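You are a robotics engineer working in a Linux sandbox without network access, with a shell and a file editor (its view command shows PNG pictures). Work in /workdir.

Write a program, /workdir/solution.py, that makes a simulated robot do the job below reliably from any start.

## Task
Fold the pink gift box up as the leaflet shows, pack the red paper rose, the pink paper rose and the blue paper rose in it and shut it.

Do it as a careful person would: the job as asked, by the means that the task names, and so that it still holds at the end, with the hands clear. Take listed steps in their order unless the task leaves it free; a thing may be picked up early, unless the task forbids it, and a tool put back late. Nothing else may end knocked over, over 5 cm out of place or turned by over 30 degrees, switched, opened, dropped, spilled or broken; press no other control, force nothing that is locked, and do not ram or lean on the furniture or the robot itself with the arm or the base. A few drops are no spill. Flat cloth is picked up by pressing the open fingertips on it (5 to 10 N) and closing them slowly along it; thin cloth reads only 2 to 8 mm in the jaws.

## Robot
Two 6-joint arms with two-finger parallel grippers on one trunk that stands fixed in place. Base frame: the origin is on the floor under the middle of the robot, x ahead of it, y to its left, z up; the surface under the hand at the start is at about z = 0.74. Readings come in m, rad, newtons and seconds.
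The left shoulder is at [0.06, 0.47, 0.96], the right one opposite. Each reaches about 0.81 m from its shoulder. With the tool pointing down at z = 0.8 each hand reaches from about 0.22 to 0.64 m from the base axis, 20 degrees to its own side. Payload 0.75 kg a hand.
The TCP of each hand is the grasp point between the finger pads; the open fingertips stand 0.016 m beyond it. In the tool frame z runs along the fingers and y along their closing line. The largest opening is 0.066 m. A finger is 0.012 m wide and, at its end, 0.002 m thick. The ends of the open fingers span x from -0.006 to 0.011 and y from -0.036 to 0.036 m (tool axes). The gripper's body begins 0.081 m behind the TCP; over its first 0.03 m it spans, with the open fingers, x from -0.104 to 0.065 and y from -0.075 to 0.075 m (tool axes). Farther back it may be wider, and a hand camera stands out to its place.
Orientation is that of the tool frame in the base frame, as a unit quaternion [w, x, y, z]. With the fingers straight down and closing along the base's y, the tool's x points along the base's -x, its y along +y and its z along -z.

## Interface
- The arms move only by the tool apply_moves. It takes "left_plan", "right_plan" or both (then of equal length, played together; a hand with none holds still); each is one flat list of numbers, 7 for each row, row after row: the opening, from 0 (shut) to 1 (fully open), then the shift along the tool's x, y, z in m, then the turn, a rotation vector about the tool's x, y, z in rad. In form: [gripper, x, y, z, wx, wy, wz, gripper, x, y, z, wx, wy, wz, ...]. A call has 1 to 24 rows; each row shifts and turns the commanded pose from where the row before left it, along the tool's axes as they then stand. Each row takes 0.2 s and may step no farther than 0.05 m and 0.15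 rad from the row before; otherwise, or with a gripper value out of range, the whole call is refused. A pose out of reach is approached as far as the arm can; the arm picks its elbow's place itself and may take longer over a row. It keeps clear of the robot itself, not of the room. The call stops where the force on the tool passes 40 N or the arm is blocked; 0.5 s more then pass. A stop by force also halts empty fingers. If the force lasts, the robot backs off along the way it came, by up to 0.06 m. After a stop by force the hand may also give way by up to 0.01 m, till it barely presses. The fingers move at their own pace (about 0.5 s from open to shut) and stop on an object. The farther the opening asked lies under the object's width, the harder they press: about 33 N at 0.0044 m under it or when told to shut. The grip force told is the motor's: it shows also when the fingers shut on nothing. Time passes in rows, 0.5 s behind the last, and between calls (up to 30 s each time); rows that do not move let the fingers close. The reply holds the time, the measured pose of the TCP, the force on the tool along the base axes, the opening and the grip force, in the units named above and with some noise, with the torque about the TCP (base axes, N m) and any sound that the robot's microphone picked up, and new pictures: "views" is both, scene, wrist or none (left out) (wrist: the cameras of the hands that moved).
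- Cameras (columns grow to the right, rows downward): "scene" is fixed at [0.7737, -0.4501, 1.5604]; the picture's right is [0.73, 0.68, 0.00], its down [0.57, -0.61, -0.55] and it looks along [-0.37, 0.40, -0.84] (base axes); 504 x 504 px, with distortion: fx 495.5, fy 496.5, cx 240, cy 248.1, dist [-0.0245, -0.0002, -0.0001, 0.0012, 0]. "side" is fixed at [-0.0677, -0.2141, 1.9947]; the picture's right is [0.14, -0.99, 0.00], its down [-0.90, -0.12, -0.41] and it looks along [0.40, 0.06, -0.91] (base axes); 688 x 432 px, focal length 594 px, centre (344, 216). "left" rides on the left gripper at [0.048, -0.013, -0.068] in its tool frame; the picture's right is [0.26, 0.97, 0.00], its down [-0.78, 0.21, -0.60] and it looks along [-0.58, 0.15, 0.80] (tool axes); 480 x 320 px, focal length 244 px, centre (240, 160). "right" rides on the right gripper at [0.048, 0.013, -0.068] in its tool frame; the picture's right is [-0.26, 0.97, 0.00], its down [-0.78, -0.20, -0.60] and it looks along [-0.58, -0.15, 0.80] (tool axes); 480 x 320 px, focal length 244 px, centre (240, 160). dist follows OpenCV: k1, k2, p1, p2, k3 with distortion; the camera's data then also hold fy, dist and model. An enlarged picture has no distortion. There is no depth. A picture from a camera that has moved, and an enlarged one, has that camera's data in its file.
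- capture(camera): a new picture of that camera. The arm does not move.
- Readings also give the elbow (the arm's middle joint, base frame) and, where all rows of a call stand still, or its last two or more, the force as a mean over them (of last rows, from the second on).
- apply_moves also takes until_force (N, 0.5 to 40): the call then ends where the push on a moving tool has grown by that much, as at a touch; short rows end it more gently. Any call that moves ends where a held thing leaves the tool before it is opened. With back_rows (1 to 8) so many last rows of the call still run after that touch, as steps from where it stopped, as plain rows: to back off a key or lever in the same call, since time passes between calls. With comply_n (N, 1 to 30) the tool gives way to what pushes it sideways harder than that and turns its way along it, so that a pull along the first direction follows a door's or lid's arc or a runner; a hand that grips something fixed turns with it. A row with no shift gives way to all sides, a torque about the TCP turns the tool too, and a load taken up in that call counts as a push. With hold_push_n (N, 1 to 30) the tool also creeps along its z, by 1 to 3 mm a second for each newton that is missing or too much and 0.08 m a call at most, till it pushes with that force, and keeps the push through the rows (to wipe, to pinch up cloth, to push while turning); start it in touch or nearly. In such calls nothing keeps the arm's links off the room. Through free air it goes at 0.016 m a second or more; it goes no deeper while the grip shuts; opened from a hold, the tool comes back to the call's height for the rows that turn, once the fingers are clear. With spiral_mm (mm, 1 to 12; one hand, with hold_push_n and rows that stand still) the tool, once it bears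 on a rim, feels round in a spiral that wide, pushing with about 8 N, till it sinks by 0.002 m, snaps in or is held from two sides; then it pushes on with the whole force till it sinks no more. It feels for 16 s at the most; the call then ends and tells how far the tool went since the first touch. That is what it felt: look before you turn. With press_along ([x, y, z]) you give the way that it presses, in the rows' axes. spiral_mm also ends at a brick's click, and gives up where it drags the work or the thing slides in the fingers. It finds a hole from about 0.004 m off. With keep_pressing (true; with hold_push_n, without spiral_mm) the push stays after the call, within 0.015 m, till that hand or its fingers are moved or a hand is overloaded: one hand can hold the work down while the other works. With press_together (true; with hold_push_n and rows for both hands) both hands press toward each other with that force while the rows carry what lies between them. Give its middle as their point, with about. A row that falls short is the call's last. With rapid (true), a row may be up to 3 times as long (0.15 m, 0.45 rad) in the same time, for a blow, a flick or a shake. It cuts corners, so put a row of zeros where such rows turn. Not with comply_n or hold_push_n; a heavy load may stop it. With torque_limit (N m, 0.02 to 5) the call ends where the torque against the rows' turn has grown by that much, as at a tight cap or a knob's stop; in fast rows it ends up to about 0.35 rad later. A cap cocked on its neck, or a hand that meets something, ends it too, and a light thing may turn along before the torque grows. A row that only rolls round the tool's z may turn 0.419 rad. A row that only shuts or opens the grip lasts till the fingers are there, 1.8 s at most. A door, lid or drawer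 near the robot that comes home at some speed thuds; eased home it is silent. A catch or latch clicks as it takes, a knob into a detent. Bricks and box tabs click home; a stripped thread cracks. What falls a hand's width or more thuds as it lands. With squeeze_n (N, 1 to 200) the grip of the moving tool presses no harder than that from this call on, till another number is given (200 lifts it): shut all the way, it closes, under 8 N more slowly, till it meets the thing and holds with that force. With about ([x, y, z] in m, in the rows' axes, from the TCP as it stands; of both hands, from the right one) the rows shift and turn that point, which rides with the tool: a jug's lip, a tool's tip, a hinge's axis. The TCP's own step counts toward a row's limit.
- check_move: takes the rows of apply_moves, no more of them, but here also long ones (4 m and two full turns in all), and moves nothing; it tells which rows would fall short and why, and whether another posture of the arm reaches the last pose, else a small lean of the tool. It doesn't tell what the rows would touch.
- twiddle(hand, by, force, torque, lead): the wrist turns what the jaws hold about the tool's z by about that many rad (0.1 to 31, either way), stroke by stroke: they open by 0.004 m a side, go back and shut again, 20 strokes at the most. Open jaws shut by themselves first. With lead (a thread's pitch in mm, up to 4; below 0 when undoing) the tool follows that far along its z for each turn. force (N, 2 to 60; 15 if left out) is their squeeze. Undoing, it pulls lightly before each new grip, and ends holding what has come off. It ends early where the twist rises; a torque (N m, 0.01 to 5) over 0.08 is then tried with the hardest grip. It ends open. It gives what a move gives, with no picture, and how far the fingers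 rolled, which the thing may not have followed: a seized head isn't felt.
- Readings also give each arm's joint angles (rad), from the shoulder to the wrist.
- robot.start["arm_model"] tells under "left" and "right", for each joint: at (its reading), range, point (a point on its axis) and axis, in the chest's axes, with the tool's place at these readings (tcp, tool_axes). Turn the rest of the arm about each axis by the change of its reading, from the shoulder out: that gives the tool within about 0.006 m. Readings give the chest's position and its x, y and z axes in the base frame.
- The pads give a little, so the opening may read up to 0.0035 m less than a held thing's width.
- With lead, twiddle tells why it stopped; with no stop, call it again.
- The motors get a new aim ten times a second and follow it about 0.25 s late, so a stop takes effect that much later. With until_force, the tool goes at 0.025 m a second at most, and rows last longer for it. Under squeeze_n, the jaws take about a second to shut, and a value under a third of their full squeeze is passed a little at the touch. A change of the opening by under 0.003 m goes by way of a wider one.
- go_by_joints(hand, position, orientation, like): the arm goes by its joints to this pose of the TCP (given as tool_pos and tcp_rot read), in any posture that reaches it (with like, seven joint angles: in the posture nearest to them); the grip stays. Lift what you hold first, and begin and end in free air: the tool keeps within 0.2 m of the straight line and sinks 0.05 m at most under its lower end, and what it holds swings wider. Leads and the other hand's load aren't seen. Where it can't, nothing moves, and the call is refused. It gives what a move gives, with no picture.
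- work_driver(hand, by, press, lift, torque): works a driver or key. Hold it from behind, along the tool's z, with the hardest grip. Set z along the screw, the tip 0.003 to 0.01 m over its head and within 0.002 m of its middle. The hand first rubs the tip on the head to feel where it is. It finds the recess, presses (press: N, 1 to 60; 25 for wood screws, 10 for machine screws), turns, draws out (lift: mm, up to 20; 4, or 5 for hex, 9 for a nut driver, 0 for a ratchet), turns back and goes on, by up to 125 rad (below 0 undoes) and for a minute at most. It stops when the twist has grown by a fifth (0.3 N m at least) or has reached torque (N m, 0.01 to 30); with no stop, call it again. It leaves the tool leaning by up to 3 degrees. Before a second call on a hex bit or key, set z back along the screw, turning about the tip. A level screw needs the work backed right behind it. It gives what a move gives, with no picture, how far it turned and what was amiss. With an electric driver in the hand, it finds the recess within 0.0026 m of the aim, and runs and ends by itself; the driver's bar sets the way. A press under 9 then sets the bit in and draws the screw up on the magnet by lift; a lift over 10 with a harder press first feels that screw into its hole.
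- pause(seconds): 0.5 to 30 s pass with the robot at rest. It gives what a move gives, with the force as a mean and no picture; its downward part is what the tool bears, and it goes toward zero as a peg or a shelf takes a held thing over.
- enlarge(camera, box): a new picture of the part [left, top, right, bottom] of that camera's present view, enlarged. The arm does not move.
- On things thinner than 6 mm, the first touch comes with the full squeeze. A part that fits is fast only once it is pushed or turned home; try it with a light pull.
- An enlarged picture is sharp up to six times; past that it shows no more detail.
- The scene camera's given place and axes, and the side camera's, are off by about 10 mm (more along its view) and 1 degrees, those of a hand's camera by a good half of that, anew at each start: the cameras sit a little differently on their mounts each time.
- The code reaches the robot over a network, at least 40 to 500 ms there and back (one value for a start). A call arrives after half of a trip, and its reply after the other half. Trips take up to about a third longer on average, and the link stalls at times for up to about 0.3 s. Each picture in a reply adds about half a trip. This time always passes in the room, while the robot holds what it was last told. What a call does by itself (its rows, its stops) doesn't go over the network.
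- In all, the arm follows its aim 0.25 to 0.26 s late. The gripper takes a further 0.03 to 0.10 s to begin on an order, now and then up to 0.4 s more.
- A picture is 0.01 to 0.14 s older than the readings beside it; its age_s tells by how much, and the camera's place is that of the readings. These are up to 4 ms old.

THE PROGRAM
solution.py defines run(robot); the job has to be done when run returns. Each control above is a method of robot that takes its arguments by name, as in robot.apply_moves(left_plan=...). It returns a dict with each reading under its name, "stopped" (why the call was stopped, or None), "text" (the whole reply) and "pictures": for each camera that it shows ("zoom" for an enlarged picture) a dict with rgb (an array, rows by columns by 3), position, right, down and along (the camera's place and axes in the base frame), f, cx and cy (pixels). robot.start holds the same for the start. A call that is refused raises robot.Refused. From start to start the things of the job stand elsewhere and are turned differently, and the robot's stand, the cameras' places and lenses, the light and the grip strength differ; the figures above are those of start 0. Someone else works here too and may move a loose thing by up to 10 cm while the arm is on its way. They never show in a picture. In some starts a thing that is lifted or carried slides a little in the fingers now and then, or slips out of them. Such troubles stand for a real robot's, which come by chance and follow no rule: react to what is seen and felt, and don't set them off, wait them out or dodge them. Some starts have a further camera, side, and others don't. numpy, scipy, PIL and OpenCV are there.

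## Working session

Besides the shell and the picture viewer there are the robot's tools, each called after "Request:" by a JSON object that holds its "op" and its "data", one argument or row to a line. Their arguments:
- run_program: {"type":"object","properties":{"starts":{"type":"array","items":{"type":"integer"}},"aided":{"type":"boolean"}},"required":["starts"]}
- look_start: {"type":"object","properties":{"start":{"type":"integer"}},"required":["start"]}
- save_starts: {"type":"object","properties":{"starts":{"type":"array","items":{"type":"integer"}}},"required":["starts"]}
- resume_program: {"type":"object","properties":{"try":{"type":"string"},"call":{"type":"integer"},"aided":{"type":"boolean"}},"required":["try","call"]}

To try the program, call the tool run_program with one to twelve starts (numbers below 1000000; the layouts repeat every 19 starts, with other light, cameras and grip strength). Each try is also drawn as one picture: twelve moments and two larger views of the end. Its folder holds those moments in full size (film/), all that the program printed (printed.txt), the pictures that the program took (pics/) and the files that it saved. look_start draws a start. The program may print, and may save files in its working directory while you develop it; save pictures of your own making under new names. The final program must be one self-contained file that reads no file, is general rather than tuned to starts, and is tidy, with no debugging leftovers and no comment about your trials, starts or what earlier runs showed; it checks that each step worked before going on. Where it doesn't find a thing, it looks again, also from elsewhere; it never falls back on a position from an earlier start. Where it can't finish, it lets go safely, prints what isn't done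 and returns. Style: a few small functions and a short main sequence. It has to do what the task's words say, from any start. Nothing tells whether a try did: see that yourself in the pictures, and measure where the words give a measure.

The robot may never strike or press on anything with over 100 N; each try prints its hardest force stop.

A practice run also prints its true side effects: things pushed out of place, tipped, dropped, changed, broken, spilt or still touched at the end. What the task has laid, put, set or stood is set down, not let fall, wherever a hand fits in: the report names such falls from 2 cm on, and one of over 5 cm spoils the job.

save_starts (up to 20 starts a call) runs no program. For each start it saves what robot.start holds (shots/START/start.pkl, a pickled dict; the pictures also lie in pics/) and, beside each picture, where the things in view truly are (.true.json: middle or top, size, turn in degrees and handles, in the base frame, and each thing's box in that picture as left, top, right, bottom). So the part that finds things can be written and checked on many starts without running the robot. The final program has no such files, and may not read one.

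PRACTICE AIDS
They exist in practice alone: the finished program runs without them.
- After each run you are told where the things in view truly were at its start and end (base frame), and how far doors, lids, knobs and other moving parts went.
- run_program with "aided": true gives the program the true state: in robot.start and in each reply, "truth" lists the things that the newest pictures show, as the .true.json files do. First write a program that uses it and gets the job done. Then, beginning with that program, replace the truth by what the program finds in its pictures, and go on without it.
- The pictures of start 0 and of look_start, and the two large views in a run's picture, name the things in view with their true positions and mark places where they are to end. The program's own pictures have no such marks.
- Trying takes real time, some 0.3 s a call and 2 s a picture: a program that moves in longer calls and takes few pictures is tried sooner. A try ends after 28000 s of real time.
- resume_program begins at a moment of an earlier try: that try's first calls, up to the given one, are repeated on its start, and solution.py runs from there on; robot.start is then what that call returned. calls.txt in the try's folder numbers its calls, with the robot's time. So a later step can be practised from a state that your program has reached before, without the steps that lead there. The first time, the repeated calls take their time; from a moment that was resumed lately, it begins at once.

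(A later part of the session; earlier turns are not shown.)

```bash
cd /workdir; cat dev/vision.py dev/box.py dev/cal.py
```

```text
# ---------------------------------------------------------------- pictures

def disc(size):
    return cv2.getStructuringElement(cv2.MORPH_ELLIPSE, (size, size))


def thick(mask, size):
    """The parts of a mask that are at least this wide."""
    return cv2.morphologyEx(np.uint8(mask), cv2.MORPH_OPEN, disc(size))


def balanced(rgb):
    """The picture without its camera's colour cast: the table, the yellowest part of it, gets its usual colour."""
    pixels = rgb[::4, ::4].reshape(-1, 3).astype(float)
    pixels = pixels[pixels.max(axis=1) > 0.5 * np.percentile(pixels.max(axis=1), 90)]
    yellow = (pixels[:, 1] - pixels[:, 2]) / pixels.sum(axis=1)
    return np.float32(rgb * [193.0, 165, 124] / np.median(pixels[yellow > np.percentile(yellow, 92) - 0.03], axis=0))


class View:
    """A picture from a hand's camera."""

    def __init__(self, picture, arm):
        self.picture, self.arm, self.joints, self.opening = picture, arm, arm.joints, arm.opening
        self.rgb = balanced(picture["rgb"])
        self.given = camera_frame(picture)
        self.place()
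        red, green, blue = np.moveaxis(cv2.GaussianBlur(self.rgb, (0, 0), 0.5), 2, 0)
        total = red + green + blue + 30
        self.pink, self.warm = (red + blue - 2 * green) / total, (red - blue) / total
        self.brightness, self.redness = np.maximum(red, np.maximum(green, blue)), red + blue - 2 * green
        self.sort_pixels()

    def sort_pixels(self):
        """Marks the table, the card, and where it is known which of the two shows."""
        lit = self.brightness > 75
        self.table = lit & (self.warm > 0.08) & (self.warm < 0.32) & (self.pink < 0.02) & (self.pink > -0.12)
        card = lit & (self.pink > 0.05) & (self.pink < 0.27) & (self.warm > -0.04) & (self.warm < 0.2)
        _, patches, sizes, _ = cv2.connectedComponentsWithStats(thick(card, 5))
        other = cv2.dilate(thick(~self.table & ~card, 7) | (sizes[patches, cv2.CC_STAT_AREA] < 900), disc(7))
        _, parts = cv2.connectedComponents(1 - other)
        on_table = np.bincount(parts.ravel(), thick(self.table, 5).ravel()) > 100
        self.known = np.float32(on_table[parts] & (other == 0))
        low, high = (np.median(np.r_[self.pink[mask & (self.known > 0)], usual]) for mask, usual in ((self.table, -0.03), (card, 0.12)))
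        self.card = np.float32(np.clip((self.pink - low) / (high - low) * 1.2 - 0.1, 0, 1)) * self.known
        self.small = {}

    def shrunk(self, shrink):
        if shrink not in self.small:
            size = tuple(np.array(self.card.shape[::-1]) // shrink)
            self.small[shrink] = [cv2.resize(image, size, interpolation=cv2.INTER_AREA) for image in (self.card, self.known)]
        return self.small[shrink]

    def place(self, errors=None):
        """Sets the hand camera's true pose from what is known of its arm's errors."""
        errors = self.arm.errors if errors is None else errors
        self.pose = self.arm.correction(self.joints, errors) @ self.given @ twist(errors[12:])
        return self.pose

    def misses(self, points, found, normals, pose=None):
        return ((self.project(points, pose) - found) * normals).sum(axis=1)

    def project(self, points, pose=None):
        local = carry(inverse(self.pose if pose is None else pose), points)
        flat = local[..., :2] / np.maximum(local[..., 2:], 1e-3)
        lens = self.picture
        if "dist" in lens:
            k1, k2, p1, p2 = lens["dist"][:4]
            x, y = np.clip(flat[..., 0], -1.5, 1.5), np.clip(flat[..., 1], -1.5, 1.5)
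            r2 = x * x + y * y
            flat = flat * (1 + k1 * r2 + k2 * r2 * r2)[..., None] + np.stack(
                [2 * p1 * x * y + p2 * (r2 + 2 * x * x), p1 * (r2 + 2 * y * y) + 2 * p2 * x * y], -1)
        return flat * [lens["f"], lens.get("fy", lens["f"])] + [lens["cx"] - 0.5, lens["cy"] - 0.5]

    def normals(self, points, along, inside, pose=None):
        """Pixels of points on edges, and the edges' outward normals in the picture."""
        pixels = self.project(points, pose)
        tangent = unit(self.project(points + along * 1e-4, pose) - pixels)
        normal = np.c_[tangent[:, 1], -tangent[:, 0]]
        side = np.sign(((pixels - self.project(inside, pose)) * normal).sum(axis=1))
        return pixels, normal * side[:, None]


def sample(image, pixels, outside=np.nan, order=1):
    return map_coordinates(image, [pixels[..., 1], pixels[..., 0]], order=order, cval=outside)


def find_steps(image, pixels, normals, reach, blocked=None):
    """Where the image falls most steeply along each normal, and by how much."""
    offsets = np.arange(-reach - 2, reach + 2.01, 0.5)
    line = pixels[:, None] + normals[:, None] * offsets[None, :, None]
    values = sample(image, line)
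    fall = np.nan_to_num(values[:, :-6] - values[:, 6:])
    if blocked is not None:
        fall *= sample(blocked, line[:, 3:-3], 1, 0) == 0
    index, best = np.arange(len(pixels)), fall[:, 1:-1].argmax(axis=1) + 1
    before, peak, after = (fall[index, best + k] for k in (-1, 0, 1))
    fine = 0.5 * np.clip(0.5 * (before - after) / (before - 2 * peak + after - 1e-6), -1, 1)
    return pixels + normals * (offsets[3:-3][best] + fine)[:, None], peak * (np.minimum(before, after) > 0)


# ---------------------------------------------------------------- the box
# Its frame: origin under the middle of the base, Y toward the front wall, X toward the "far" side. Lengths in mm.

def mirrored(half):
    return half + [(-x, y) for x, y in half[::-1]]


# name: (parent, middle of its crease, direction away from the crease in degrees, outline on the flat blank)
PANELS = {
    "base": (None, (0, 0), 0, mirrored([(71.5, 76.5), (71.5, -76.5)])),
    "front wall": ("base", (0, 76.5), 90, mirrored([(72.7, 119.7), (72.7, 76.5)])),
    "wall top": ("front wall", (0, 119.7), 90, mirrored([(69, 126.4), (69, 119.7)])),
    "inner wall": ("wall top", (0, 126.4), 90,
                   mirrored([(22, 166.9), (23.3, 169.6), (55, 169.6), (56.6, 166.9), (66, 166.9), (69, 126.4)])),
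    "back wall": ("base", (0, -76.5), -90, mirrored([(72, -76.5), (72, -120)])),
    "lid": ("back wall", (0, -120), -90, mirrored([(68, -120), (68, -262.7)])),
    "flap": ("lid", (0, -262.7), -90, mirrored([(62, -262.7), (50.5, -296.9)])),
}
SIDES = {"far": 1, "near": -1}
for side, sign in SIDES.items():
    for name, parent, (x, y), outward, outline in (
            ("side", "base", (71.5, 0), 90 - 90 * sign, [(71.5, 73.3), (114.7, 73.3), (114.7, -73.3), (71.5, -73.3)]),
            ("front ear", side + " side", (93, 73.3), 90, [(74.7, 73.3), (74.7, 128.6), (102.7, 128.6), (112.6, 108.7), (112.6, 73.3)]),
            ("back ear", side + " side", (93, -73.3), -90, [(75, -73.3), (75, -123.3), (102.6, -123.3), (112.8, -103.5), (112.8, -73.3)]),
            ("wing", "lid", (68, -203), 90 - 90 * sign,
             [(68, -126), (74, -127.2), (84.3, -134.7), (94, -147.2), (102.4, -164.6), (102.4, -242.3), (68, -255.5)])):
        PANELS[f"{side} {name}"] = parent, (sign * x, y), outward, [(sign * x, y) for x, y in outline]
CARD = 2.5
WALLS, FRONT, LID = ("far side", "near side"), ("front wall", "wall top", "inner wall"), ("back wall", "lid")
EARS = tuple(name for name in PANELS if name.endswith("ear"))


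def panel_frames(angles):
    """For each panel, the frame that takes it from the flat blank to its place (m)."""
    frames = {None: np.eye(4)}
    for name, (parent, point, outward, _) in PANELS.items():
        axis = np.r_[heading(outward - 90), 0]
        frames[name] = frames[parent] @ pivot(np.r_[point, CARD / 2] * MM, axis * np.radians(angles[name]))
    return np.array([frames[name] for name in PANELS])


class Blank:
    """The card's faces and cut edges, to draw them as a camera would see them."""

    def __init__(self):
        outlines = [np.array(panel[3], float) for panel in PANELS.values()]
        self.map = np.full((600, 240), -1, np.int16)
        for index, outline in enumerate(outlines):
            cv2.fillPoly(self.map, [np.int32(8 * (outline + [120, 300]))], index, shift=3)
        self.faces = [(index, np.c_[outline, np.full(len(outline), z)] * MM)
                      for index, outline in enumerate(outlines) for z in (0, CARD)]
        cuts = []
        for index, outline in enumerate(outlines):
            for start, end in zip(outline, np.roll(outline, -1, 0)):
                out = unit(end - start)[::-1] * [1, -1] * np.sign(cv2.contourArea(np.float32(outline), True))
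                stops = np.linspace(start, end, int(np.linalg.norm(end - start) / 10) + 2)
                cuts += [(index, np.array([[*a, 0], [*b, 0], [*b, CARD], [*a, CARD]]) * MM, [*out, 0])
                         for a, b in zip(stops, stops[1:]) if self.panel_at(((a + b) / 2 + 1.2 * out) * MM) < 0]
        self.owners, self.cuts, self.normals = map(np.array, zip(*cuts))

    def panel_at(self, points):
        column, row = np.moveaxis(np.clip(np.rint(points[..., :2] / MM) + [120, 300], 0, [239, 599]).astype(int), -1, 0)
        return self.map[row, column]

    def placed_cuts(self, frames):
        return self.cuts @ frames[self.owners, :3, :3].transpose(0, 2, 1) + frames[self.owners, None, :3, 3]

    def cuts_in_sight(self, frames, eye):
        middles = self.placed_cuts(frames).mean(axis=1)
        seen = np.einsum("nij,nj,ni->n", frames[self.owners, :3, :3], self.normals, eye - middles) > 0
        for index, panel in enumerate(frames):
            start, ends = (carry(inverse(panel), points) - [0, 0, CARD / 2 * MM] for points in (eye, middles))
            share = start[2] / (start[2] - ends[:, 2] + 1e-9)
            seen &= ~((0 < share) & (share < 0.985) & (self.panel_at(start + share[:, None] * (ends - start)) == index))
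        return seen

    def draw(self, view, camera, frames, shrink, cuts=None):
        """1 where the camera sees the card's pink faces. The camera's pose is in the box's frame."""
        fine = 3 if shrink == 1 else 4
        height, width = np.array(view.card.shape) // shrink
        canvas = np.zeros((height * fine, width * fine), np.uint8)

        def pixels(points):
            return np.int32(np.clip((view.project(points, camera) + 0.5) * fine / shrink - 0.5, -9000, 9000) * 16)
        corners = pixels(np.concatenate([carry(frames[index], face) for index, face in self.faces]))
        for face in np.split(corners, np.cumsum([len(face) for _, face in self.faces])[:-1]):
            cv2.fillPoly(canvas, [face], 200, shift=4)
        for cut in pixels(self.placed_cuts(frames)[cuts]) if cuts is not None else ():
            cv2.fillConvexPoly(canvas, cut, 50, shift=4)
        return cv2.resize(canvas, (width, height), interpolation=cv2.INTER_AREA).astype(np.float32) / 200


BLANK = Blank()


class Match:
    """Compares a view with drawings of the box. The numbers are its place, the camera's error and the loose angles."""

    def __init__(self, view, place, angles, loose=(), play=(0.004, 0.0015)):
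        self.view, self.angles, self.loose = view, angles, loose
        self.start = np.r_[place, np.zeros(6), [angles[name] for name in loose]]
        self.x = self.start.copy()
        self.spread = np.r_[0.1, 0.1, 1, np.repeat(play, 3), np.full(len(loose), 20)]
        levers = [{"back wall": 190, "lid": 140, "front wall": 70}.get(name, 40) for name in loose]
        self.steps = 0.5 * np.r_[MM, MM, 1 / 150, np.full(3, 1 / 250), MM, MM, 2 * MM, np.degrees(1) / np.array(levers)]

    def found(self, x=None):
        return {**self.angles, **dict(zip(self.loose, (self.x if x is None else x)[9:]))}

    def scene(self, x):
        return inverse(planar(*x[:3])) @ self.view.pose @ twist(x[3:9]), panel_frames(self.found(x))

    def cuts(self, x, shrink):
        camera, frames = self.scene(x)
        return BLANK.cuts_in_sight(frames, camera[:3, 3]) if shrink <= 2 else None

    def misses(self, x, shrink, cuts):
        card, known = self.view.shrunk(shrink)
        drawn = BLANK.draw(self.view, *self.scene(x), shrink, cuts)
        return cv2.GaussianBlur(drawn * known - card, (0, 0), 1.1).ravel() * shrink

    def cost(self, x, shrink):
        return np.sum(self.misses(x, shrink, self.cuts(x, shrink)) ** 2) + np.sum(((x - self.start) / self.spread) ** 2)

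    def refine(self, shrink, count=None):
        """Gauss-Newton steps on the first count numbers."""
        steps = np.diag(self.steps * shrink)[:count]
        for _ in range(8):
            cuts = self.cuts(self.x, shrink)
            slope = np.array([self.misses(self.x + step, shrink, cuts) - self.misses(self.x - step, shrink, cuts) for step in steps]) / 2
            weights = steps / self.spread
            self.information = slope @ slope.T
            change = np.linalg.solve(self.information + weights @ weights.T,
                                     slope @ self.misses(self.x, shrink, cuts) + weights @ ((self.x - self.start) / self.spread))
            self.x = min((self.x - size * change @ steps for size in (0, 0.5, 1, 2, 4)), key=lambda x: self.cost(x, shrink))
            if np.abs(change).max() < 0.3:
                break

    def scan(self, shrink):
        """Tries every angle for each loose panel."""
        for index in range(9, len(self.x)):
            trials = [self.x + np.eye(len(self.x))[index] * (angle - self.x[index])
                      for angle in np.r_[self.x[index], np.arange(-50 if "ear" in self.loose[index - 9] else -10, 130, 5 * shrink * self.steps[index])]]
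            self.x = min(trials, key=lambda x: self.cost(x, shrink))

    def search(self):
        """Tries places all over the table and keeps the best."""
        places = product(np.arange(0.22, 0.56, 0.04), np.arange(-0.34, 0.1, 0.04), np.radians(np.arange(-180, 180, 18)))
        results = []
        for self.x in sorted((np.r_[place, self.start[3:]] for place in places), key=lambda x: self.cost(x, 16))[:6]:
            self.refine(16, 3)
            self.refine(8, 3)
            results.append(self.x)
        self.x = min(results, key=lambda x: self.cost(x, 8))
        return self

    def solve(self, finest=1):
        for shrink in (16, 8):
            self.refine(shrink, 3)
        for shrink in (4, 2):
            self.scan(shrink)
            self.refine(shrink)
        if finest == 1:
            self.refine(1)
        return self

    def misfit(self):
        """The share of the card in view, on and near the drawing, that the drawing does not explain."""
        cuts = self.cuts(self.x, 2)
        near = cv2.dilate(BLANK.draw(self.view, *self.scene(self.x), 2, cuts), disc(31)).ravel() > 0.5
        wrong = near & (np.abs(self.misses(self.x, 2, cuts)) > 0.8)
        return (wrong.sum() + 1) / (self.view.shrunk(2)[0].ravel()[near].sum() + 1)


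class Box:
    """What is known of the box: its place on the table (x, y, turn) and the angles of its creases."""

    def __init__(self, place):
        self.place, self.angles = place, dict.fromkeys(PANELS, 0.0)

    @property
    def pose(self):
        return planar(*self.place)

    def points(self, place=None, raised=()):
        """Points all over the card, as it is or as it would be at another place with these panels raised."""
        flat = np.argwhere(BLANK.map[::8, ::8] >= 0)[:, ::-1] * 8 - [120, 300]
        frames = panel_frames({**self.angles, **dict.fromkeys(raised, 90)})[BLANK.panel_at(flat * MM)]
        points = np.einsum("nij,nj->ni", frames[:, :3, :2], flat * MM) + frames[:, :3, 3]
        return carry(self.pose if place is None else planar(*place), points)


# ---------------------------------------------------------------- calibration

def finger_edges(opening):
    """Points on the fingers' outlines, the edges' directions and points inside (tool frame)."""
    points, along, inside = [], [], []
    for sign in (1, -1):
        y = opening / 2 - 0.13 * MM
        top, low, outer = (np.array([x * MM, sign * (y + t * MM), 0.016]) for x, t in ((8.1, 0), (-1.76, 0), (8.1, 1.38)))
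        lines = [(outer, np.array([0.217, sign * 0.391, -1]) * 0.03)]
        if opening > 0.02:
            lines += [(top, low - top), (low, np.array([-0.326, sign * 0.082, -1]) * 0.03)]
        for start, span in lines:
            for share in np.linspace(0.12, 0.88, 8):
                points.append(start + span * share)
                along.append(unit(span))
                inside.append([0.002, sign * (y + 0.004), 0])
    return np.array(points), np.array(along), np.array(inside)


def fit_edges(measure, count, spread, reaches):
    """Fits numbers to picture edges. measure(x, reach) gives a function from x to pixel misses.

    Returns the numbers, the information that the edges hold about them, and the misses."""
    x = np.zeros(count)
    for reach in reaches:
        misses = measure(x, reach)
        fit = least_squares(lambda x: np.r_[misses(x), 0.3 * x / spread], x, loss="cauchy",
                            f_scale=max(0.5, reach / 5), x_scale=spread, max_nfev=12)
        x = fit.x
    slope = fit.jac[:-count]
    return x, slope.T @ slope / 0.5 ** 2, np.abs(fit.fun[:-count])


def whitener(information, play):
    """Weights for a measured pose that also has this much play."""
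    covariance = np.linalg.inv(information + np.eye(len(play))) + np.diag(np.square(play))
    return np.linalg.cholesky(np.linalg.inv(covariance)).T


def measure_mount(views):
    """How the hand camera sits, from the outlines of the fingers, with weights."""
    camera = frame(origin=TIP) @ views[0].arm.camera

    def measure(x, reach):
        seen = []
        for view in views:
            points, along, inside = finger_edges(view.opening)
            pixels, normals = view.normals(points, along, inside, camera @ twist(x))
            found, strength = find_steps(-np.minimum(view.brightness, 170), pixels, normals, reach)
            seen.append((view, *(values[strength > 40] for values in (points, found, normals))))
        return lambda x: np.concatenate([view.misses(*edges, camera @ twist(x)) for view, *edges in seen])
    mount, information, misses = fit_edges(measure, 6, np.repeat([0.006, 0.004], 3), (40, 30, 20, 12, 6, 3, 2))
    if len(misses) < 20 * len(views) or np.median(misses) > 0.5:
        raise Failed("the hand camera does not show the fingers as expected")
    return mount, whitener(information / len(views), np.full(6, 1e-4))


def outline_edges():
    """Points on the flat blank's outline, its direction there and points inside."""
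    ends = BLANK.cuts[:, 2:]
    along = np.tile(unit(ends[:, 1] - ends[:, 0]), (2, 1))
    points = np.concatenate([ends[:, 0] * share + ends[:, 1] * (1 - share) for share in (0.3, 0.7)])
    normals = np.tile(BLANK.normals, (2, 1))
    free = np.all([BLANK.panel_at(points + normals * out * MM) < 0 for out in (4, 7, 10)], axis=0)
    return points[free], along[free], (points - 2 * MM * normals)[free]


def measure_camera(view, box):
    """The camera's pose in the frame of the flat blank, with weights; None if it does not show the blank."""
    view.place()
    match = Match(view, box.place, box.angles, [], (0.05, 0.03)).solve(finest=2)
    start = match.scene(match.x)[0]
    points, along, inside = outline_edges()
    redness = cv2.GaussianBlur(view.redness, (0, 0), 0.5)

    def measure(x, reach):
        pixels, normals = view.normals(points, along, inside, start @ twist(x))
        found, strength = find_steps(redness, pixels, normals, reach, 1 - view.known)
        good = (strength > 30) & (carry(inverse(start), points)[:, 2] > 0.02)
        return lambda x: view.misses(points[good], found[good], normals[good], start @ twist(x))
    x, information, misses = fit_edges(measure, 6, np.repeat([0.06, 0.02], 3), (10, 6, 3, 2))
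    if len(misses) < 50 or np.percentile(misses, 75) > 0.5:
        return None
    return start @ twist(x), whitener(information, np.repeat([0.002, 0.0006], 3))


def fit_arms(rig, box, views):
    """Fits both arms' errors and the blank's place to the pictures. Tells whether they all agree."""
    spread = np.tile(np.repeat([0.01, 0.02, 0.06, 0.005, 0.003, 0.005, 0.004], [3, 2, 1, 3, 3, 3, 3]), 2)
    mounts = {hand: measure_mount([view for view in views if view.arm.name == hand]) for hand in HANDS}
    seen = [(view, *camera) for view in views if (camera := measure_camera(view, box))]
    if min(sum(view.arm.name == hand for view, *_ in seen) for hand in HANDS) < 3:
        return False

    def misses(x):
        errors = dict(zip(HANDS, x[:36].reshape(2, 18)))
        parts = [weights @ untwist(inverse(planar(*x[36:]) @ camera) @ view.place(errors[view.arm.name]))
                 for view, camera, weights in seen]
        parts += [weights @ (errors[hand][12:] - mount) for hand, (mount, weights) in mounts.items()]
        return np.concatenate(parts + [x[:36] / spread])
    fit = least_squares(misses, np.r_[np.zeros(36), box.place], loss="soft_l1", f_scale=2.5, x_scale=0.01)
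    if fit.fun.std() > 3:
        return False
    for hand, errors in zip(HANDS, fit.x[:36].reshape(2, 18)):
        rig.arms[hand].correct(errors)
    for view in views:
        view.place()
    box.place = fit.x[36:]
    return True


# Y on the blank, distance, lean toward X and toward the hand's own side, spin away from that side
CALIBRATION_VIEWS = ((90, 330, 0, 20, 0), (110, 250, -10, 10, -20), (90, 260, -20, 40, -50), (60, 230, 10, 35, 20),
                     (100, 230, 0, 35, 60), (60, 260, 0, 20, 90), (60, 240, -10, 25, 150))


def calibrate(rig, box):
    """Learns from pictures of the flat blank where the hands truly are. Gives the pictures, or None."""
    views = []
    for hand, sign in HANDS.items():
        for y, distance, forward, aside, spin in CALIBRATION_VIEWS:
            point = carry(box.pose, [0, (sign * y - 30) * MM, 0])
            try:
                views.append(rig.look(hand, point, distance, (forward, sign * aside), -sign * spin, least=0.125))
            except Failed:
                continue
    return views if fit_arms(rig, box, views) else None


def find_blank(rig):
    """Finds the flat blank and calibrates the arms on it. Gives the box and the pictures."""
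    for hand, point in (("right", (0.37, -0.15)), ("left", (0.4, -0.05)), ("right", (0.3, -0.25)), ("right", (0.45, -0.1))):
        box = Box(np.r_[point, 0])
        match = Match(rig.look(hand, point, 440, (5, 10 * HANDS[hand])), box.place, box.angles, [], (0.02, 0.01))
        box.place = match.search().solve(finest=2).x[:3]
        if match.misfit() < 0.15 and (views := calibrate(rig, box)):
            return box, views
    raise Failed("the flat box was not found")


def observe(rig, box, hand, point, loose=(), distance=270, guesses=()):
    """Updates the box's place and the angles of the loose panels, for which there may be several guesses.

    Where the picture fits none, it looks again from elsewhere."""
    starts = [box.angles] + [{**box.angles, **dict(zip(loose, guess))} for guess in guesses]
    matches = []
    for farther, forward, aside in ((0, 0, 12), (60, 8, 25), (130, -10, 15)):
        try:
            view = rig.look(hand, carry(box.pose, np.r_[point, 0] * MM), distance + farther, (forward, aside * HANDS[hand]))
        except Failed:
            continue
        match = min((Match(view, box.place, angles, loose).solve() for angles in starts), key=lambda match: match.cost(match.x, 1))
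        if match.misfit() > 0.03:
            match.search().solve()
        if match.misfit() > 0.005:
            more = [name for name, angle in box.angles.items() if abs(angle) > 4 and name not in loose]
            match = Match(view, match.x[:3], match.found(), [*loose, *more]).solve()
        matches.append(match)
        if match.misfit() < 0.005:
            break
    match = min(matches, key=Match.misfit, default=None)
    if match is None or match.misfit() > 0.025:
        raise Failed("the box does not look as expected")
    box.place, box.angles = match.x[:3], match.found()
    return match.view
```

```bash
cd /workdir; cat dev/roses.py dev/steps.py dev/main.py
```

```text
# ---------------------------------------------------------------- roses

ROSES = ("red", "pink", "blue")
SLOTS = [(-20, -44), (20, -12), (-20, 20), *product((-28, 28, 0), (-46, -23, 0, 24))]       # places in the box, the best first
LEANS = (12, 24, 34, 42)                        # leaning, the hand reaches farther; only the first two fit into the box
# balls (x, y, z, radius; mm from the fingertips, tool frame) that cover the open hand
HAND_BALLS = np.array([(0, sign * y, z, radius) for sign in (1, -1) for y, z, radius in ((36, -4, 4), (42, -30, 12), (48, -65, 18), (50, -112, 30))]
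                      + [(0, 0, -112, 32), (45, 0, -86, 22), (-72, 0, -142, 34), (0, 0, -175, 45)]) * MM


def table_grid(cell, *heights):
    x, y, z = np.meshgrid(np.arange(0.15, 0.75, cell), np.arange(-0.45, 0.45, cell), np.add(heights, TABLE_Z), indexing="ij")
    return np.stack([x, y, z], -1)


def roses_in(view):
    """The places of the roses that a picture shows whole."""
    grid = table_grid(0.002, 0.014)[:, :, 0]
    pixels = view.project(grid)
    pink, warm = (sample(image, pixels, outside=0) for image in (view.pink, view.warm))
    masks = {"red": (pink > 0.35) & (warm > 0.36), "pink": (pink > 0.27) & (warm < 0.36), "blue": warm < -0.2}
    found = {}
    for colour, mask in masks.items():
        count, labels = cv2.connectedComponents(thick(cv2.morphologyEx(np.uint8(mask), cv2.MORPH_CLOSE, disc(3)), 7))
        for blob in (np.uint8(labels == label) for label in range(1, count)):
            ring = cv2.dilate(blob, disc(9)) > cv2.dilate(blob, disc(5))
            if 950 < 4 * blob.sum() < 2800 and ((warm > 0.06) | (pink > 0.05))[ring].mean() > 0.75:
                found[colour] = grid[blob > 0].mean(axis=0)[:2]
    return found


class Room:
    """What stands on the table: all places behind which no picture shows the table, and the roses."""

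    def __init__(self, views):
        sightings = [roses_in(view) for view in views]
        self.roses = {colour: np.median([seen[colour] for seen in sightings if colour in seen], axis=0)
                      for colour in ROSES if any(colour in seen for seen in sightings)}
        grid = table_grid(0.01, *np.arange(0.012, 0.22, 0.01))
        solid = np.all([sample(view.known, view.project(grid), outside=0, order=0) == 0 for view in views], axis=0)
        solid[..., :7] |= solid[..., 7:9].all(axis=2, keepdims=True)       # a wooden foot looks like the table
        solid[grid[..., 0] < 0.25] = ((grid[..., 0] < 0.205) & (grid[..., 2] < 0.84))[grid[..., 0] < 0.25]      # the robot's stand
        for place in self.roses.values():
            solid[np.linalg.norm(grid[..., :2] - place, axis=-1) < 0.036] = False
        self.corner, self.distances = grid[0, 0, 0], distance_transform_edt(~np.logical_and.accumulate(solid, axis=2)) * 0.01

    def space(self, points, others):
        """How far the points are from all that stands fixed, and from these other points."""
        fixed = map_coordinates(self.distances, ((points - self.corner) / 0.01).T, order=1, mode="nearest") - 0.005
        return np.minimum(fixed, np.linalg.norm(points[:, None] - others, axis=2).min(axis=1))

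    def clearance(self, pose, box, held):
        """The least distance of the open hand from all things but the rose of this colour."""
        others = np.array([(*place + 0.017 * heading(angle), TABLE_Z + 0.022)
                           for colour, place in self.roses.items() if colour != held for angle in range(0, 360, 45)])
        card = box.points()
        others = np.r_[others.reshape(-1, 3), card[card[:, 2] > TABLE_Z + 0.01], [[0, 0, 0]]]
        return (self.space(carry(pose, HAND_BALLS[:, :3]), others) - HAND_BALLS[:, 3]).min()


def look_left(rig, point, distance, spin=0):
    """A picture of a point anywhere on the table, from the left hand."""
    lean = np.interp(point[0], [0.33, 0.62], [5, -20]), np.interp(point[1], [-0.1, 0.3], [28, 0])
    return rig.look("left", point, distance, lean, spin, least=0.135)


def survey(rig, views=()):
    """Looks over the table, and again from nearer if a rose is missing."""
    views = list(views)
    for distance in (350, 260):
        views += [look_left(rig, point, distance) for point in ((0.3, 0.3), (0.32, 0.08), (0.46, 0.08), (0.58, 0), (0.58, 0.22), (0.44, 0.3))]
        views += [look_left(rig, (0.43, y), distance, -90) for y in (0.28, 0.18, 0.08, -0.03)]
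        room = Room(views)
        if len(room.roses) == len(ROSES):
            return room
    raise Failed("not all three roses were found")


def sight_rose(rig, room, colour):
    """A close look at where the rose should be; where it is not, a search."""
    for distance in (230, 370, 230, None, 230):
        seen = roses_in(look_left(rig, room.roses[colour], distance)) if distance else survey(rig).roses
        moved = colour not in seen or np.linalg.norm(seen[colour] - room.roses[colour]) > 0.04
        room.roses.update(seen)
        if distance == 230 and not moved:
            return
    raise Failed(f"the {colour} rose was not found")


def rose_pose(place, lean, toward, height=7):
    """The wrist leans toward this direction; the fingers close across it."""
    return hand_pose(planar(*place, np.radians(toward)), (0, 0, height), (lean, 0), 180)


def best_grasp(arm, room, box, colour, place, lean):
    """The clearance and the pose of the roomiest hold, with this lean, of a rose at this place."""
    options = [(-1, 0, None)]
    for toward in range(20, 240, 12):
        pose = rose_pose(place, lean, toward * HANDS[arm.name])
        joints = [arm.posture(lifted(pose, height)) for height in (-0.008, 0.1)]
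        if all(angles is not None and angles[4] > 0.3 and abs(angles[5]) < 2.2 for angles in joints):
            options.append((min(room.clearance(pose, box, colour), 0.02), -abs(toward - 110), pose))
    return max(options, key=lambda option: option[:2])[::2]


def holds_rose(arm):
    return 0.026 < arm.opening < 0.048


def grip_rose(rig, hand, pose):
    rig.hop(hand, lifted(pose, 0.04), 0.135, grip=1)
    rig.fly(hand, pose)
    rig.go(hand, pose, grip=0, squeeze_n=5)
    for _ in range(4):
        before = rig.arms[hand].opening
        rig.wait(0.5)
        if before - rig.arms[hand].opening < 0.0005:
            break


def carry_rose(rig, hand, room, box, colour, start, end, least=0.045):
    """Takes the rose at one pose and sets it down at the other, as low as the way allows."""
    arm = rig.arms[hand]
    for height in (least, 0.07, 0.095, 0.11):
        ends = [arm.reach(at_least(pose, height), arm.untwisted)[1] for pose in (start, end)]
        way = [at_least(pose, height) for pose in (start, *arm.between(*ends, 12), end)]
        if min(room.clearance(pose, box, colour) for pose in way) > 0.008:
            break
    grip_rose(rig, hand, start)
    try:
        for poses in (way[:1], way[1:], [lifted(end, 0.008)]):
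            if holds_rose(arm):
                rig.fly(hand, *poses, step=0.025)
    except (Failed, rig.robot.Refused):
        end = start         # it is put back
        rig.go(hand, at_least(arm.goal, height), way[0], step=0.025)
    if holds_rose(arm):
        rig.go(hand, end)
    arrived = holds_rose(arm)
    rig.go(hand, arm.goal, grip=(arm.opening + 0.009) / FULL_OPENING if arrived else 0.7, squeeze_n=200)
    rig.go(hand, at_least(arm.goal, 0.1))
    if arrived:
        room.roses[colour] = end[:2, 3]


def nearest(points, others):
    """For each point, the level distance to the nearest of the others."""
    return np.linalg.norm(np.atleast_2d(points)[:, None, :2] - others[:, :2], axis=2).min(axis=1)


def first_grasp(rig, room, box, colour, place, hands=HANDS, leans=LEANS):
    """Clearance, pose, hand and lean of the first of these ways to hold a rose that is roomy, or else of the roomiest."""
    grasps = []
    for hand, lean in product(hands, leans):
        grasps.append((*best_grasp(rig.arms[hand], room, box, colour, place, lean), hand, lean))
        if grasps[-1][0] > 0.006:
            break
    return max(grasps, key=lambda grasp: grasp[0])


def move_rose(rig, room, box, colour, taboos):
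    """Takes a rose to a free spot that keeps these (points, distance), if possible one from which it can be packed."""
    place = room.roses[colour]
    _, start, hand, lean = first_grasp(rig, room, box, colour, place)
    if start is None:
        raise Failed(f"the {colour} rose is out of reach")
    arm = rig.arms[hand]
    others = np.array([(*other, TABLE_Z + 0.02) for name, other in room.roses.items() if name != colour])
    spots = table_grid(0.015, 0.02).reshape(-1, 3)
    spots = spots[(spots[:, 0] > 0.27) & (nearest(spots, arm.points[:1]) < 0.565 + 0.2 * np.sin(np.radians(lean)))]
    spots = spots[room.space(spots, others) > 0.045]
    for points, distance in (*taboos, (place[None], 0.02)):
        spots = spots[nearest(spots, points) > distance]
    costs = (nearest(spots, place[None]) - 6 * np.minimum(room.space(spots, others), 0.08)
             + 4 * np.maximum(nearest(spots, rig.arms["left"].points[:1]), 0.63))
    options = []
    for spot in spots[np.argsort(costs)][:30, :2]:
        clearance, end = best_grasp(arm, room, box, colour, spot, lean)
        handy = clearance > 0.008 and first_grasp(rig, room, box, colour, spot, ["left"], LEANS[:2])[0] > 0.006
        options.append((handy, min(clearance, 0.008), end))
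        if handy:
            break
    _, clearance, end = max(options, key=lambda option: option[:2], default=(False, -1, None))
    if clearance < 0:
        raise Failed(f"there is no free spot for the {colour} rose")
    carry_rose(rig, hand, room, box, colour, start, end)


def clear_roses(rig, room, box):
    """Moves the roses that lie where the box is to be dragged and folded."""
    dragged = (*SIDES_PLACE[:2], box.place[2])
    places = [np.linspace(*ends, 6) for ends in ((box.place, dragged), (dragged, SIDES_PLACE), (box.place, SIDES_PLACE))]
    way = np.concatenate([box.points(place)[::3] for place in np.concatenate(places)])
    work = np.r_[box.points(SIDES_PLACE), box.points(np.add(FRONT_PLACE, [0, 0.015, 0]), WALLS), box.points(WINGS_PLACE, WALLS + EARS + FRONT)]

    def in_the_way():
        return [colour for colour, place in room.roses.items() if nearest(place, way) < 0.035 or nearest(place, work) < 0.052]
    for _ in range(9):
        if not in_the_way():
            return
        colour = max(in_the_way(), key=lambda colour: room.roses[colour][1])
        sight_rose(rig, room, colour)
        if colour in in_the_way():
            move_rose(rig, room, box, colour, [(way, 0.045), (work, 0.064)])
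    raise Failed("a rose stays in the way of the box")


# ---------------------------------------------------------------- the steps

LOCKED = (90, 81, 99)       # the angles of front wall, wall top and inner wall with the tabs in their slots
# hand, middle of the crease, its spin, the panel's depth, the angle to bend it to, the most roll, the angle that is enough
RAISING = {
    "far side": ("right", (71.5, 0), 90, 43.2, 168, 33, 89),
    "near side": ("right", (-71.5, 0), -90, 43.2, 168, 33, 89),
    "inner wall": ("left", (0, 123), 90, 44, 148, 23, 12),
    "far wing": ("right", (68, -203), 90, 34.4, 170, 38, 96),
    "near wing": ("right", (-68, -203), -90, 34.4, 170, 33, 96),
    "flap": ("right", (0, -262.7), 90, 34.2, 108, 38, 53),
}


def settle(rig, box, place, slack=0.012):
    """Drags the box until it lies at this place. Tells whether it had to be moved."""
    for count in range(6):
        way = box.place - place
        if np.linalg.norm(way[:2]) < slack and abs(way[2]) < 6 * slack:
            return count > 0
        drag(rig, box, place)
        observe(rig, box, "right", (0, -20), distance=310)
        slack += 0.001
    raise Failed("the box could not be brought within reach of both hands")


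def lay_out(rig, box):
    """Drags the flat blank to where it is folded, and calibrates the arms anew there."""
    observe(rig, box, "right", (0, -30), distance=330)
    if settle(rig, box, SIDES_PLACE):
        calibrate(rig, box)


def raise_panel(rig, box, name, place):
    hand, crease, spin, depth, top, most_roll, enough = RAISING[name]
    ears = [ear for ear in EARS if PANELS[ear][0] == name]
    full_passes = 0
    for _ in range(15):
        observe(rig, box, hand, np.multiply(crease, 0.9), [name, *ears] if full_passes else [name])
        angle = box.angles[name] if box.angles[name] > 4 else 0
        if angle > enough - 2 * full_passes + 2 * (full_passes > 0):
            return
        settle(rig, box, place, 0.022 if ears else 0.014)
        fold_pass(rig, hand, box.pose @ frame(about(2, PANELS[name][2]), np.r_[crease, 0] * MM), spin, depth, angle, top, most_roll)
        full_passes += angle > 0.75 * enough
    raise Failed(f"the {name} does not stay up")


def fold_ears(rig, box, end):
    """One hand holds the box down at its other end while the other folds both ears in."""
    worker, holder, held, sign = ("left", "right", (0, -140), 1) if end == "front" else ("right", "left", (0, 100), -1)
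    settle(rig, box, FRONT_PLACE)
    hold(rig, holder, box, held, 20)
    for side, x in SIDES.items():
        ear = f"{side} {end} ear"
        for count in range(4):
            observe(rig, box, worker, (62 * x, 80 * sign), [ear, side + " side"], guesses=[[85]] * min(count, 1))
            if box.angles[ear] > 68:
                break
            fold_ear(rig, worker, box, x, sign, box.angles[ear])
        else:
            raise Failed(f"the {ear} does not stay in")
    let_go(rig, holder)


def fold_front(rig, box):
    """The front wall goes up; wall top and inner wall are rolled in until their tabs sit in the slots."""
    raise_panel(rig, box, "inner wall", FRONT_PLACE)
    guesses = ()
    for _ in range(7):
        if not rig.arms["right"].push.any():
            observe(rig, box, "left", (0, 70), FRONT, guesses=guesses)
            if box.angles["front wall"] > 72:
                box.angles.update(zip([*FRONT, "far front ear", "near front ear"], (*LOCKED, 90, 90)))
                return
            settle(rig, box, FRONT_PLACE, 0.009)
            hold(rig, "right", box, (0, -30), 30)
        observe(rig, box, "left", (0, 90), FRONT, guesses=guesses)
        if box.angles["front wall"] < 22:
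            raise_front(rig, box)
            guesses = (40, 8, 41), (0, 5, 45)
        else:
            roll_front(rig, box)
            lock_front(rig, box)
            guesses = LOCKED, (52, 40, 75)
    raise Failed("the front wall does not lock")


def raise_back_wall(rig, box):
    """Lifts the back wall by the lid and pushes it upright, so that it stays half up."""
    if box.angles["back wall"] < 15:
        settle(rig, box, LID_PLACE)
    hold(rig, "left", box, (0, -30), 30)
    observe(rig, box, "right", (0, -220), ["flap"])
    for _ in range(5):
        if box.angles["back wall"] > 36:
            return let_go(rig, "left")
        if box.angles["back wall"] < 19:
            lift_lid(rig, box)
        else:
            push_lid(rig, box, 0)
            rig.wait(5)
            rig.move({"right": [pushing_lid(box, wall, 6, 18) for wall in (80, 70, 60, 48)] + [pushing_lid(box, 45, 3, 18, 20)]})
            rig.go("right", rig.arms["right"].goal @ frame(origin=(0, 0, -0.07)))
        observe(rig, box, "right", (0, -130), LID, 350, [(28, 0), (43, 0)])
    raise Failed("the back wall does not stay up")


def packed(rig, room, box):
    """Looks into the box and gives the places there (mm) of the roses that are in it."""
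    room.roses.update(roses_in(observe(rig, box, "left", (0, -10), distance=300)))
    places = {colour: carry(inverse(box.pose), np.r_[place, TABLE_Z])[:2] / MM for colour, place in room.roses.items()}
    return {colour: place for colour, place in places.items() if np.abs(place).max() < 66}


def free_slot(taken):
    """The first place in the box with room for a rose and the fingers beside it, or else the roomiest."""
    def margin(slot):
        return min([0] + [np.linalg.norm(np.add(slot, (x, 0)) - place) - least for place in taken for x, least in ((0, 44), (27, 25), (-27, 25))])
    return max(SLOTS, key=margin)


def pack_roses(rig, room, box):
    for _ in range(12):
        inside = packed(rig, room, box)
        if len(inside) == len(ROSES):
            return
        colour = next(colour for colour in ROSES if colour not in inside)
        sight_rose(rig, room, colour)
        clearance, start, _, lean = first_grasp(rig, room, box, colour, room.roses[colour], ["left"], LEANS[:2])
        if clearance < 0:
            move_rose(rig, room, box, colour, [(box.points(), 0.06)])
            continue
        slot = carry(box.pose, np.r_[free_slot(inside.values()), 0] * MM)[:2]
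        carry_rose(rig, "left", room, box, colour, start, rose_pose(slot, lean, 90 + np.degrees(box.place[2]), 7 + CARD), 0.066)
    raise Failed("not all roses are in the box")


def shut_lid(rig, box):
    for _ in range(5):
        hold(rig, "left", box, (45, 73), 38, 46.5, pressing(24, -3 * box.pose[:2, 1]))
        observe(rig, box, "right", (0, -110), LID, 360)
        push_lid(rig, box, 60)
        tuck_flap(rig, box)
        rig.wait(5)
        observe(rig, box, "left", (0, -20), LID, 360, [(88, 92), (52, 40)])
        if box.angles["back wall"] > 78 and box.angles["back wall"] + box.angles["lid"] > 173:
            return
    raise Failed("the lid does not stay shut")


# ---------------------------------------------------------------- the job

def release(rig):
    """Both hands let go, draw back and clear the work."""
    for hand, arm in rig.arms.items():
        with suppress(Failed, rig.robot.Refused):
            if not arm.parked:
                rig.go(hand, arm.pose, grip=min(1, arm.grip + 0.3))
                rig.go(hand, at_least(arm.pose @ frame(origin=(0, 0, -0.06)), 0.08))
    for hand in HANDS:
        with suppress(Failed, rig.robot.Refused):
            rig.park(hand)


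def attempt(rig, step, *arguments, box=None):
    """Does a step. After a mishap the hands let go, the box is looked at anew and the step is taken up again."""
    for count in range(3):
        try:
            if count and box:
                observe(rig, box, "right", (0, -40), distance=360)
            return step(rig, *arguments)
        except (Failed, rig.robot.Refused) as mishap:
            reason = mishap
            release(rig)
    raise Failed(reason)


def plan(room, box):
    """The steps in the leaflet's order: what each is for, its function and its arguments."""
    return [
        ("clear the roses off the work place", clear_roses, room, box),
        ("lay the blank out", lay_out, box),
        *((f"raise the {name}", raise_panel, box, name, SIDES_PLACE) for name in WALLS),
        *((f"fold the {end} ears", fold_ears, box, end) for end in ("back", "front")),
        ("fold and lock the front", fold_front, box),
        *((f"raise the {name}", raise_panel, box, name, WINGS_PLACE) for name in ("far wing", "near wing", "flap")),
        ("raise the back wall", raise_back_wall, box),
        ("pack the roses", pack_roses, room, box),
        ("shut the lid", shut_lid, box),
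    ]


def run(robot):
    rig = Rig(robot)
    steps = [("everything",)]
    try:
        box, views = attempt(rig, find_blank)
        steps = plan(attempt(rig, survey, views), box)
        while steps:
            attempt(rig, *steps[0][1:], box=box)
            steps.pop(0)
        print("The box is folded, packed and shut.")
    except Failed as reason:
        print(f"Stopped because {reason}. Not done: {', '.join(step[0] for step in steps)}.")
    release(rig)
```

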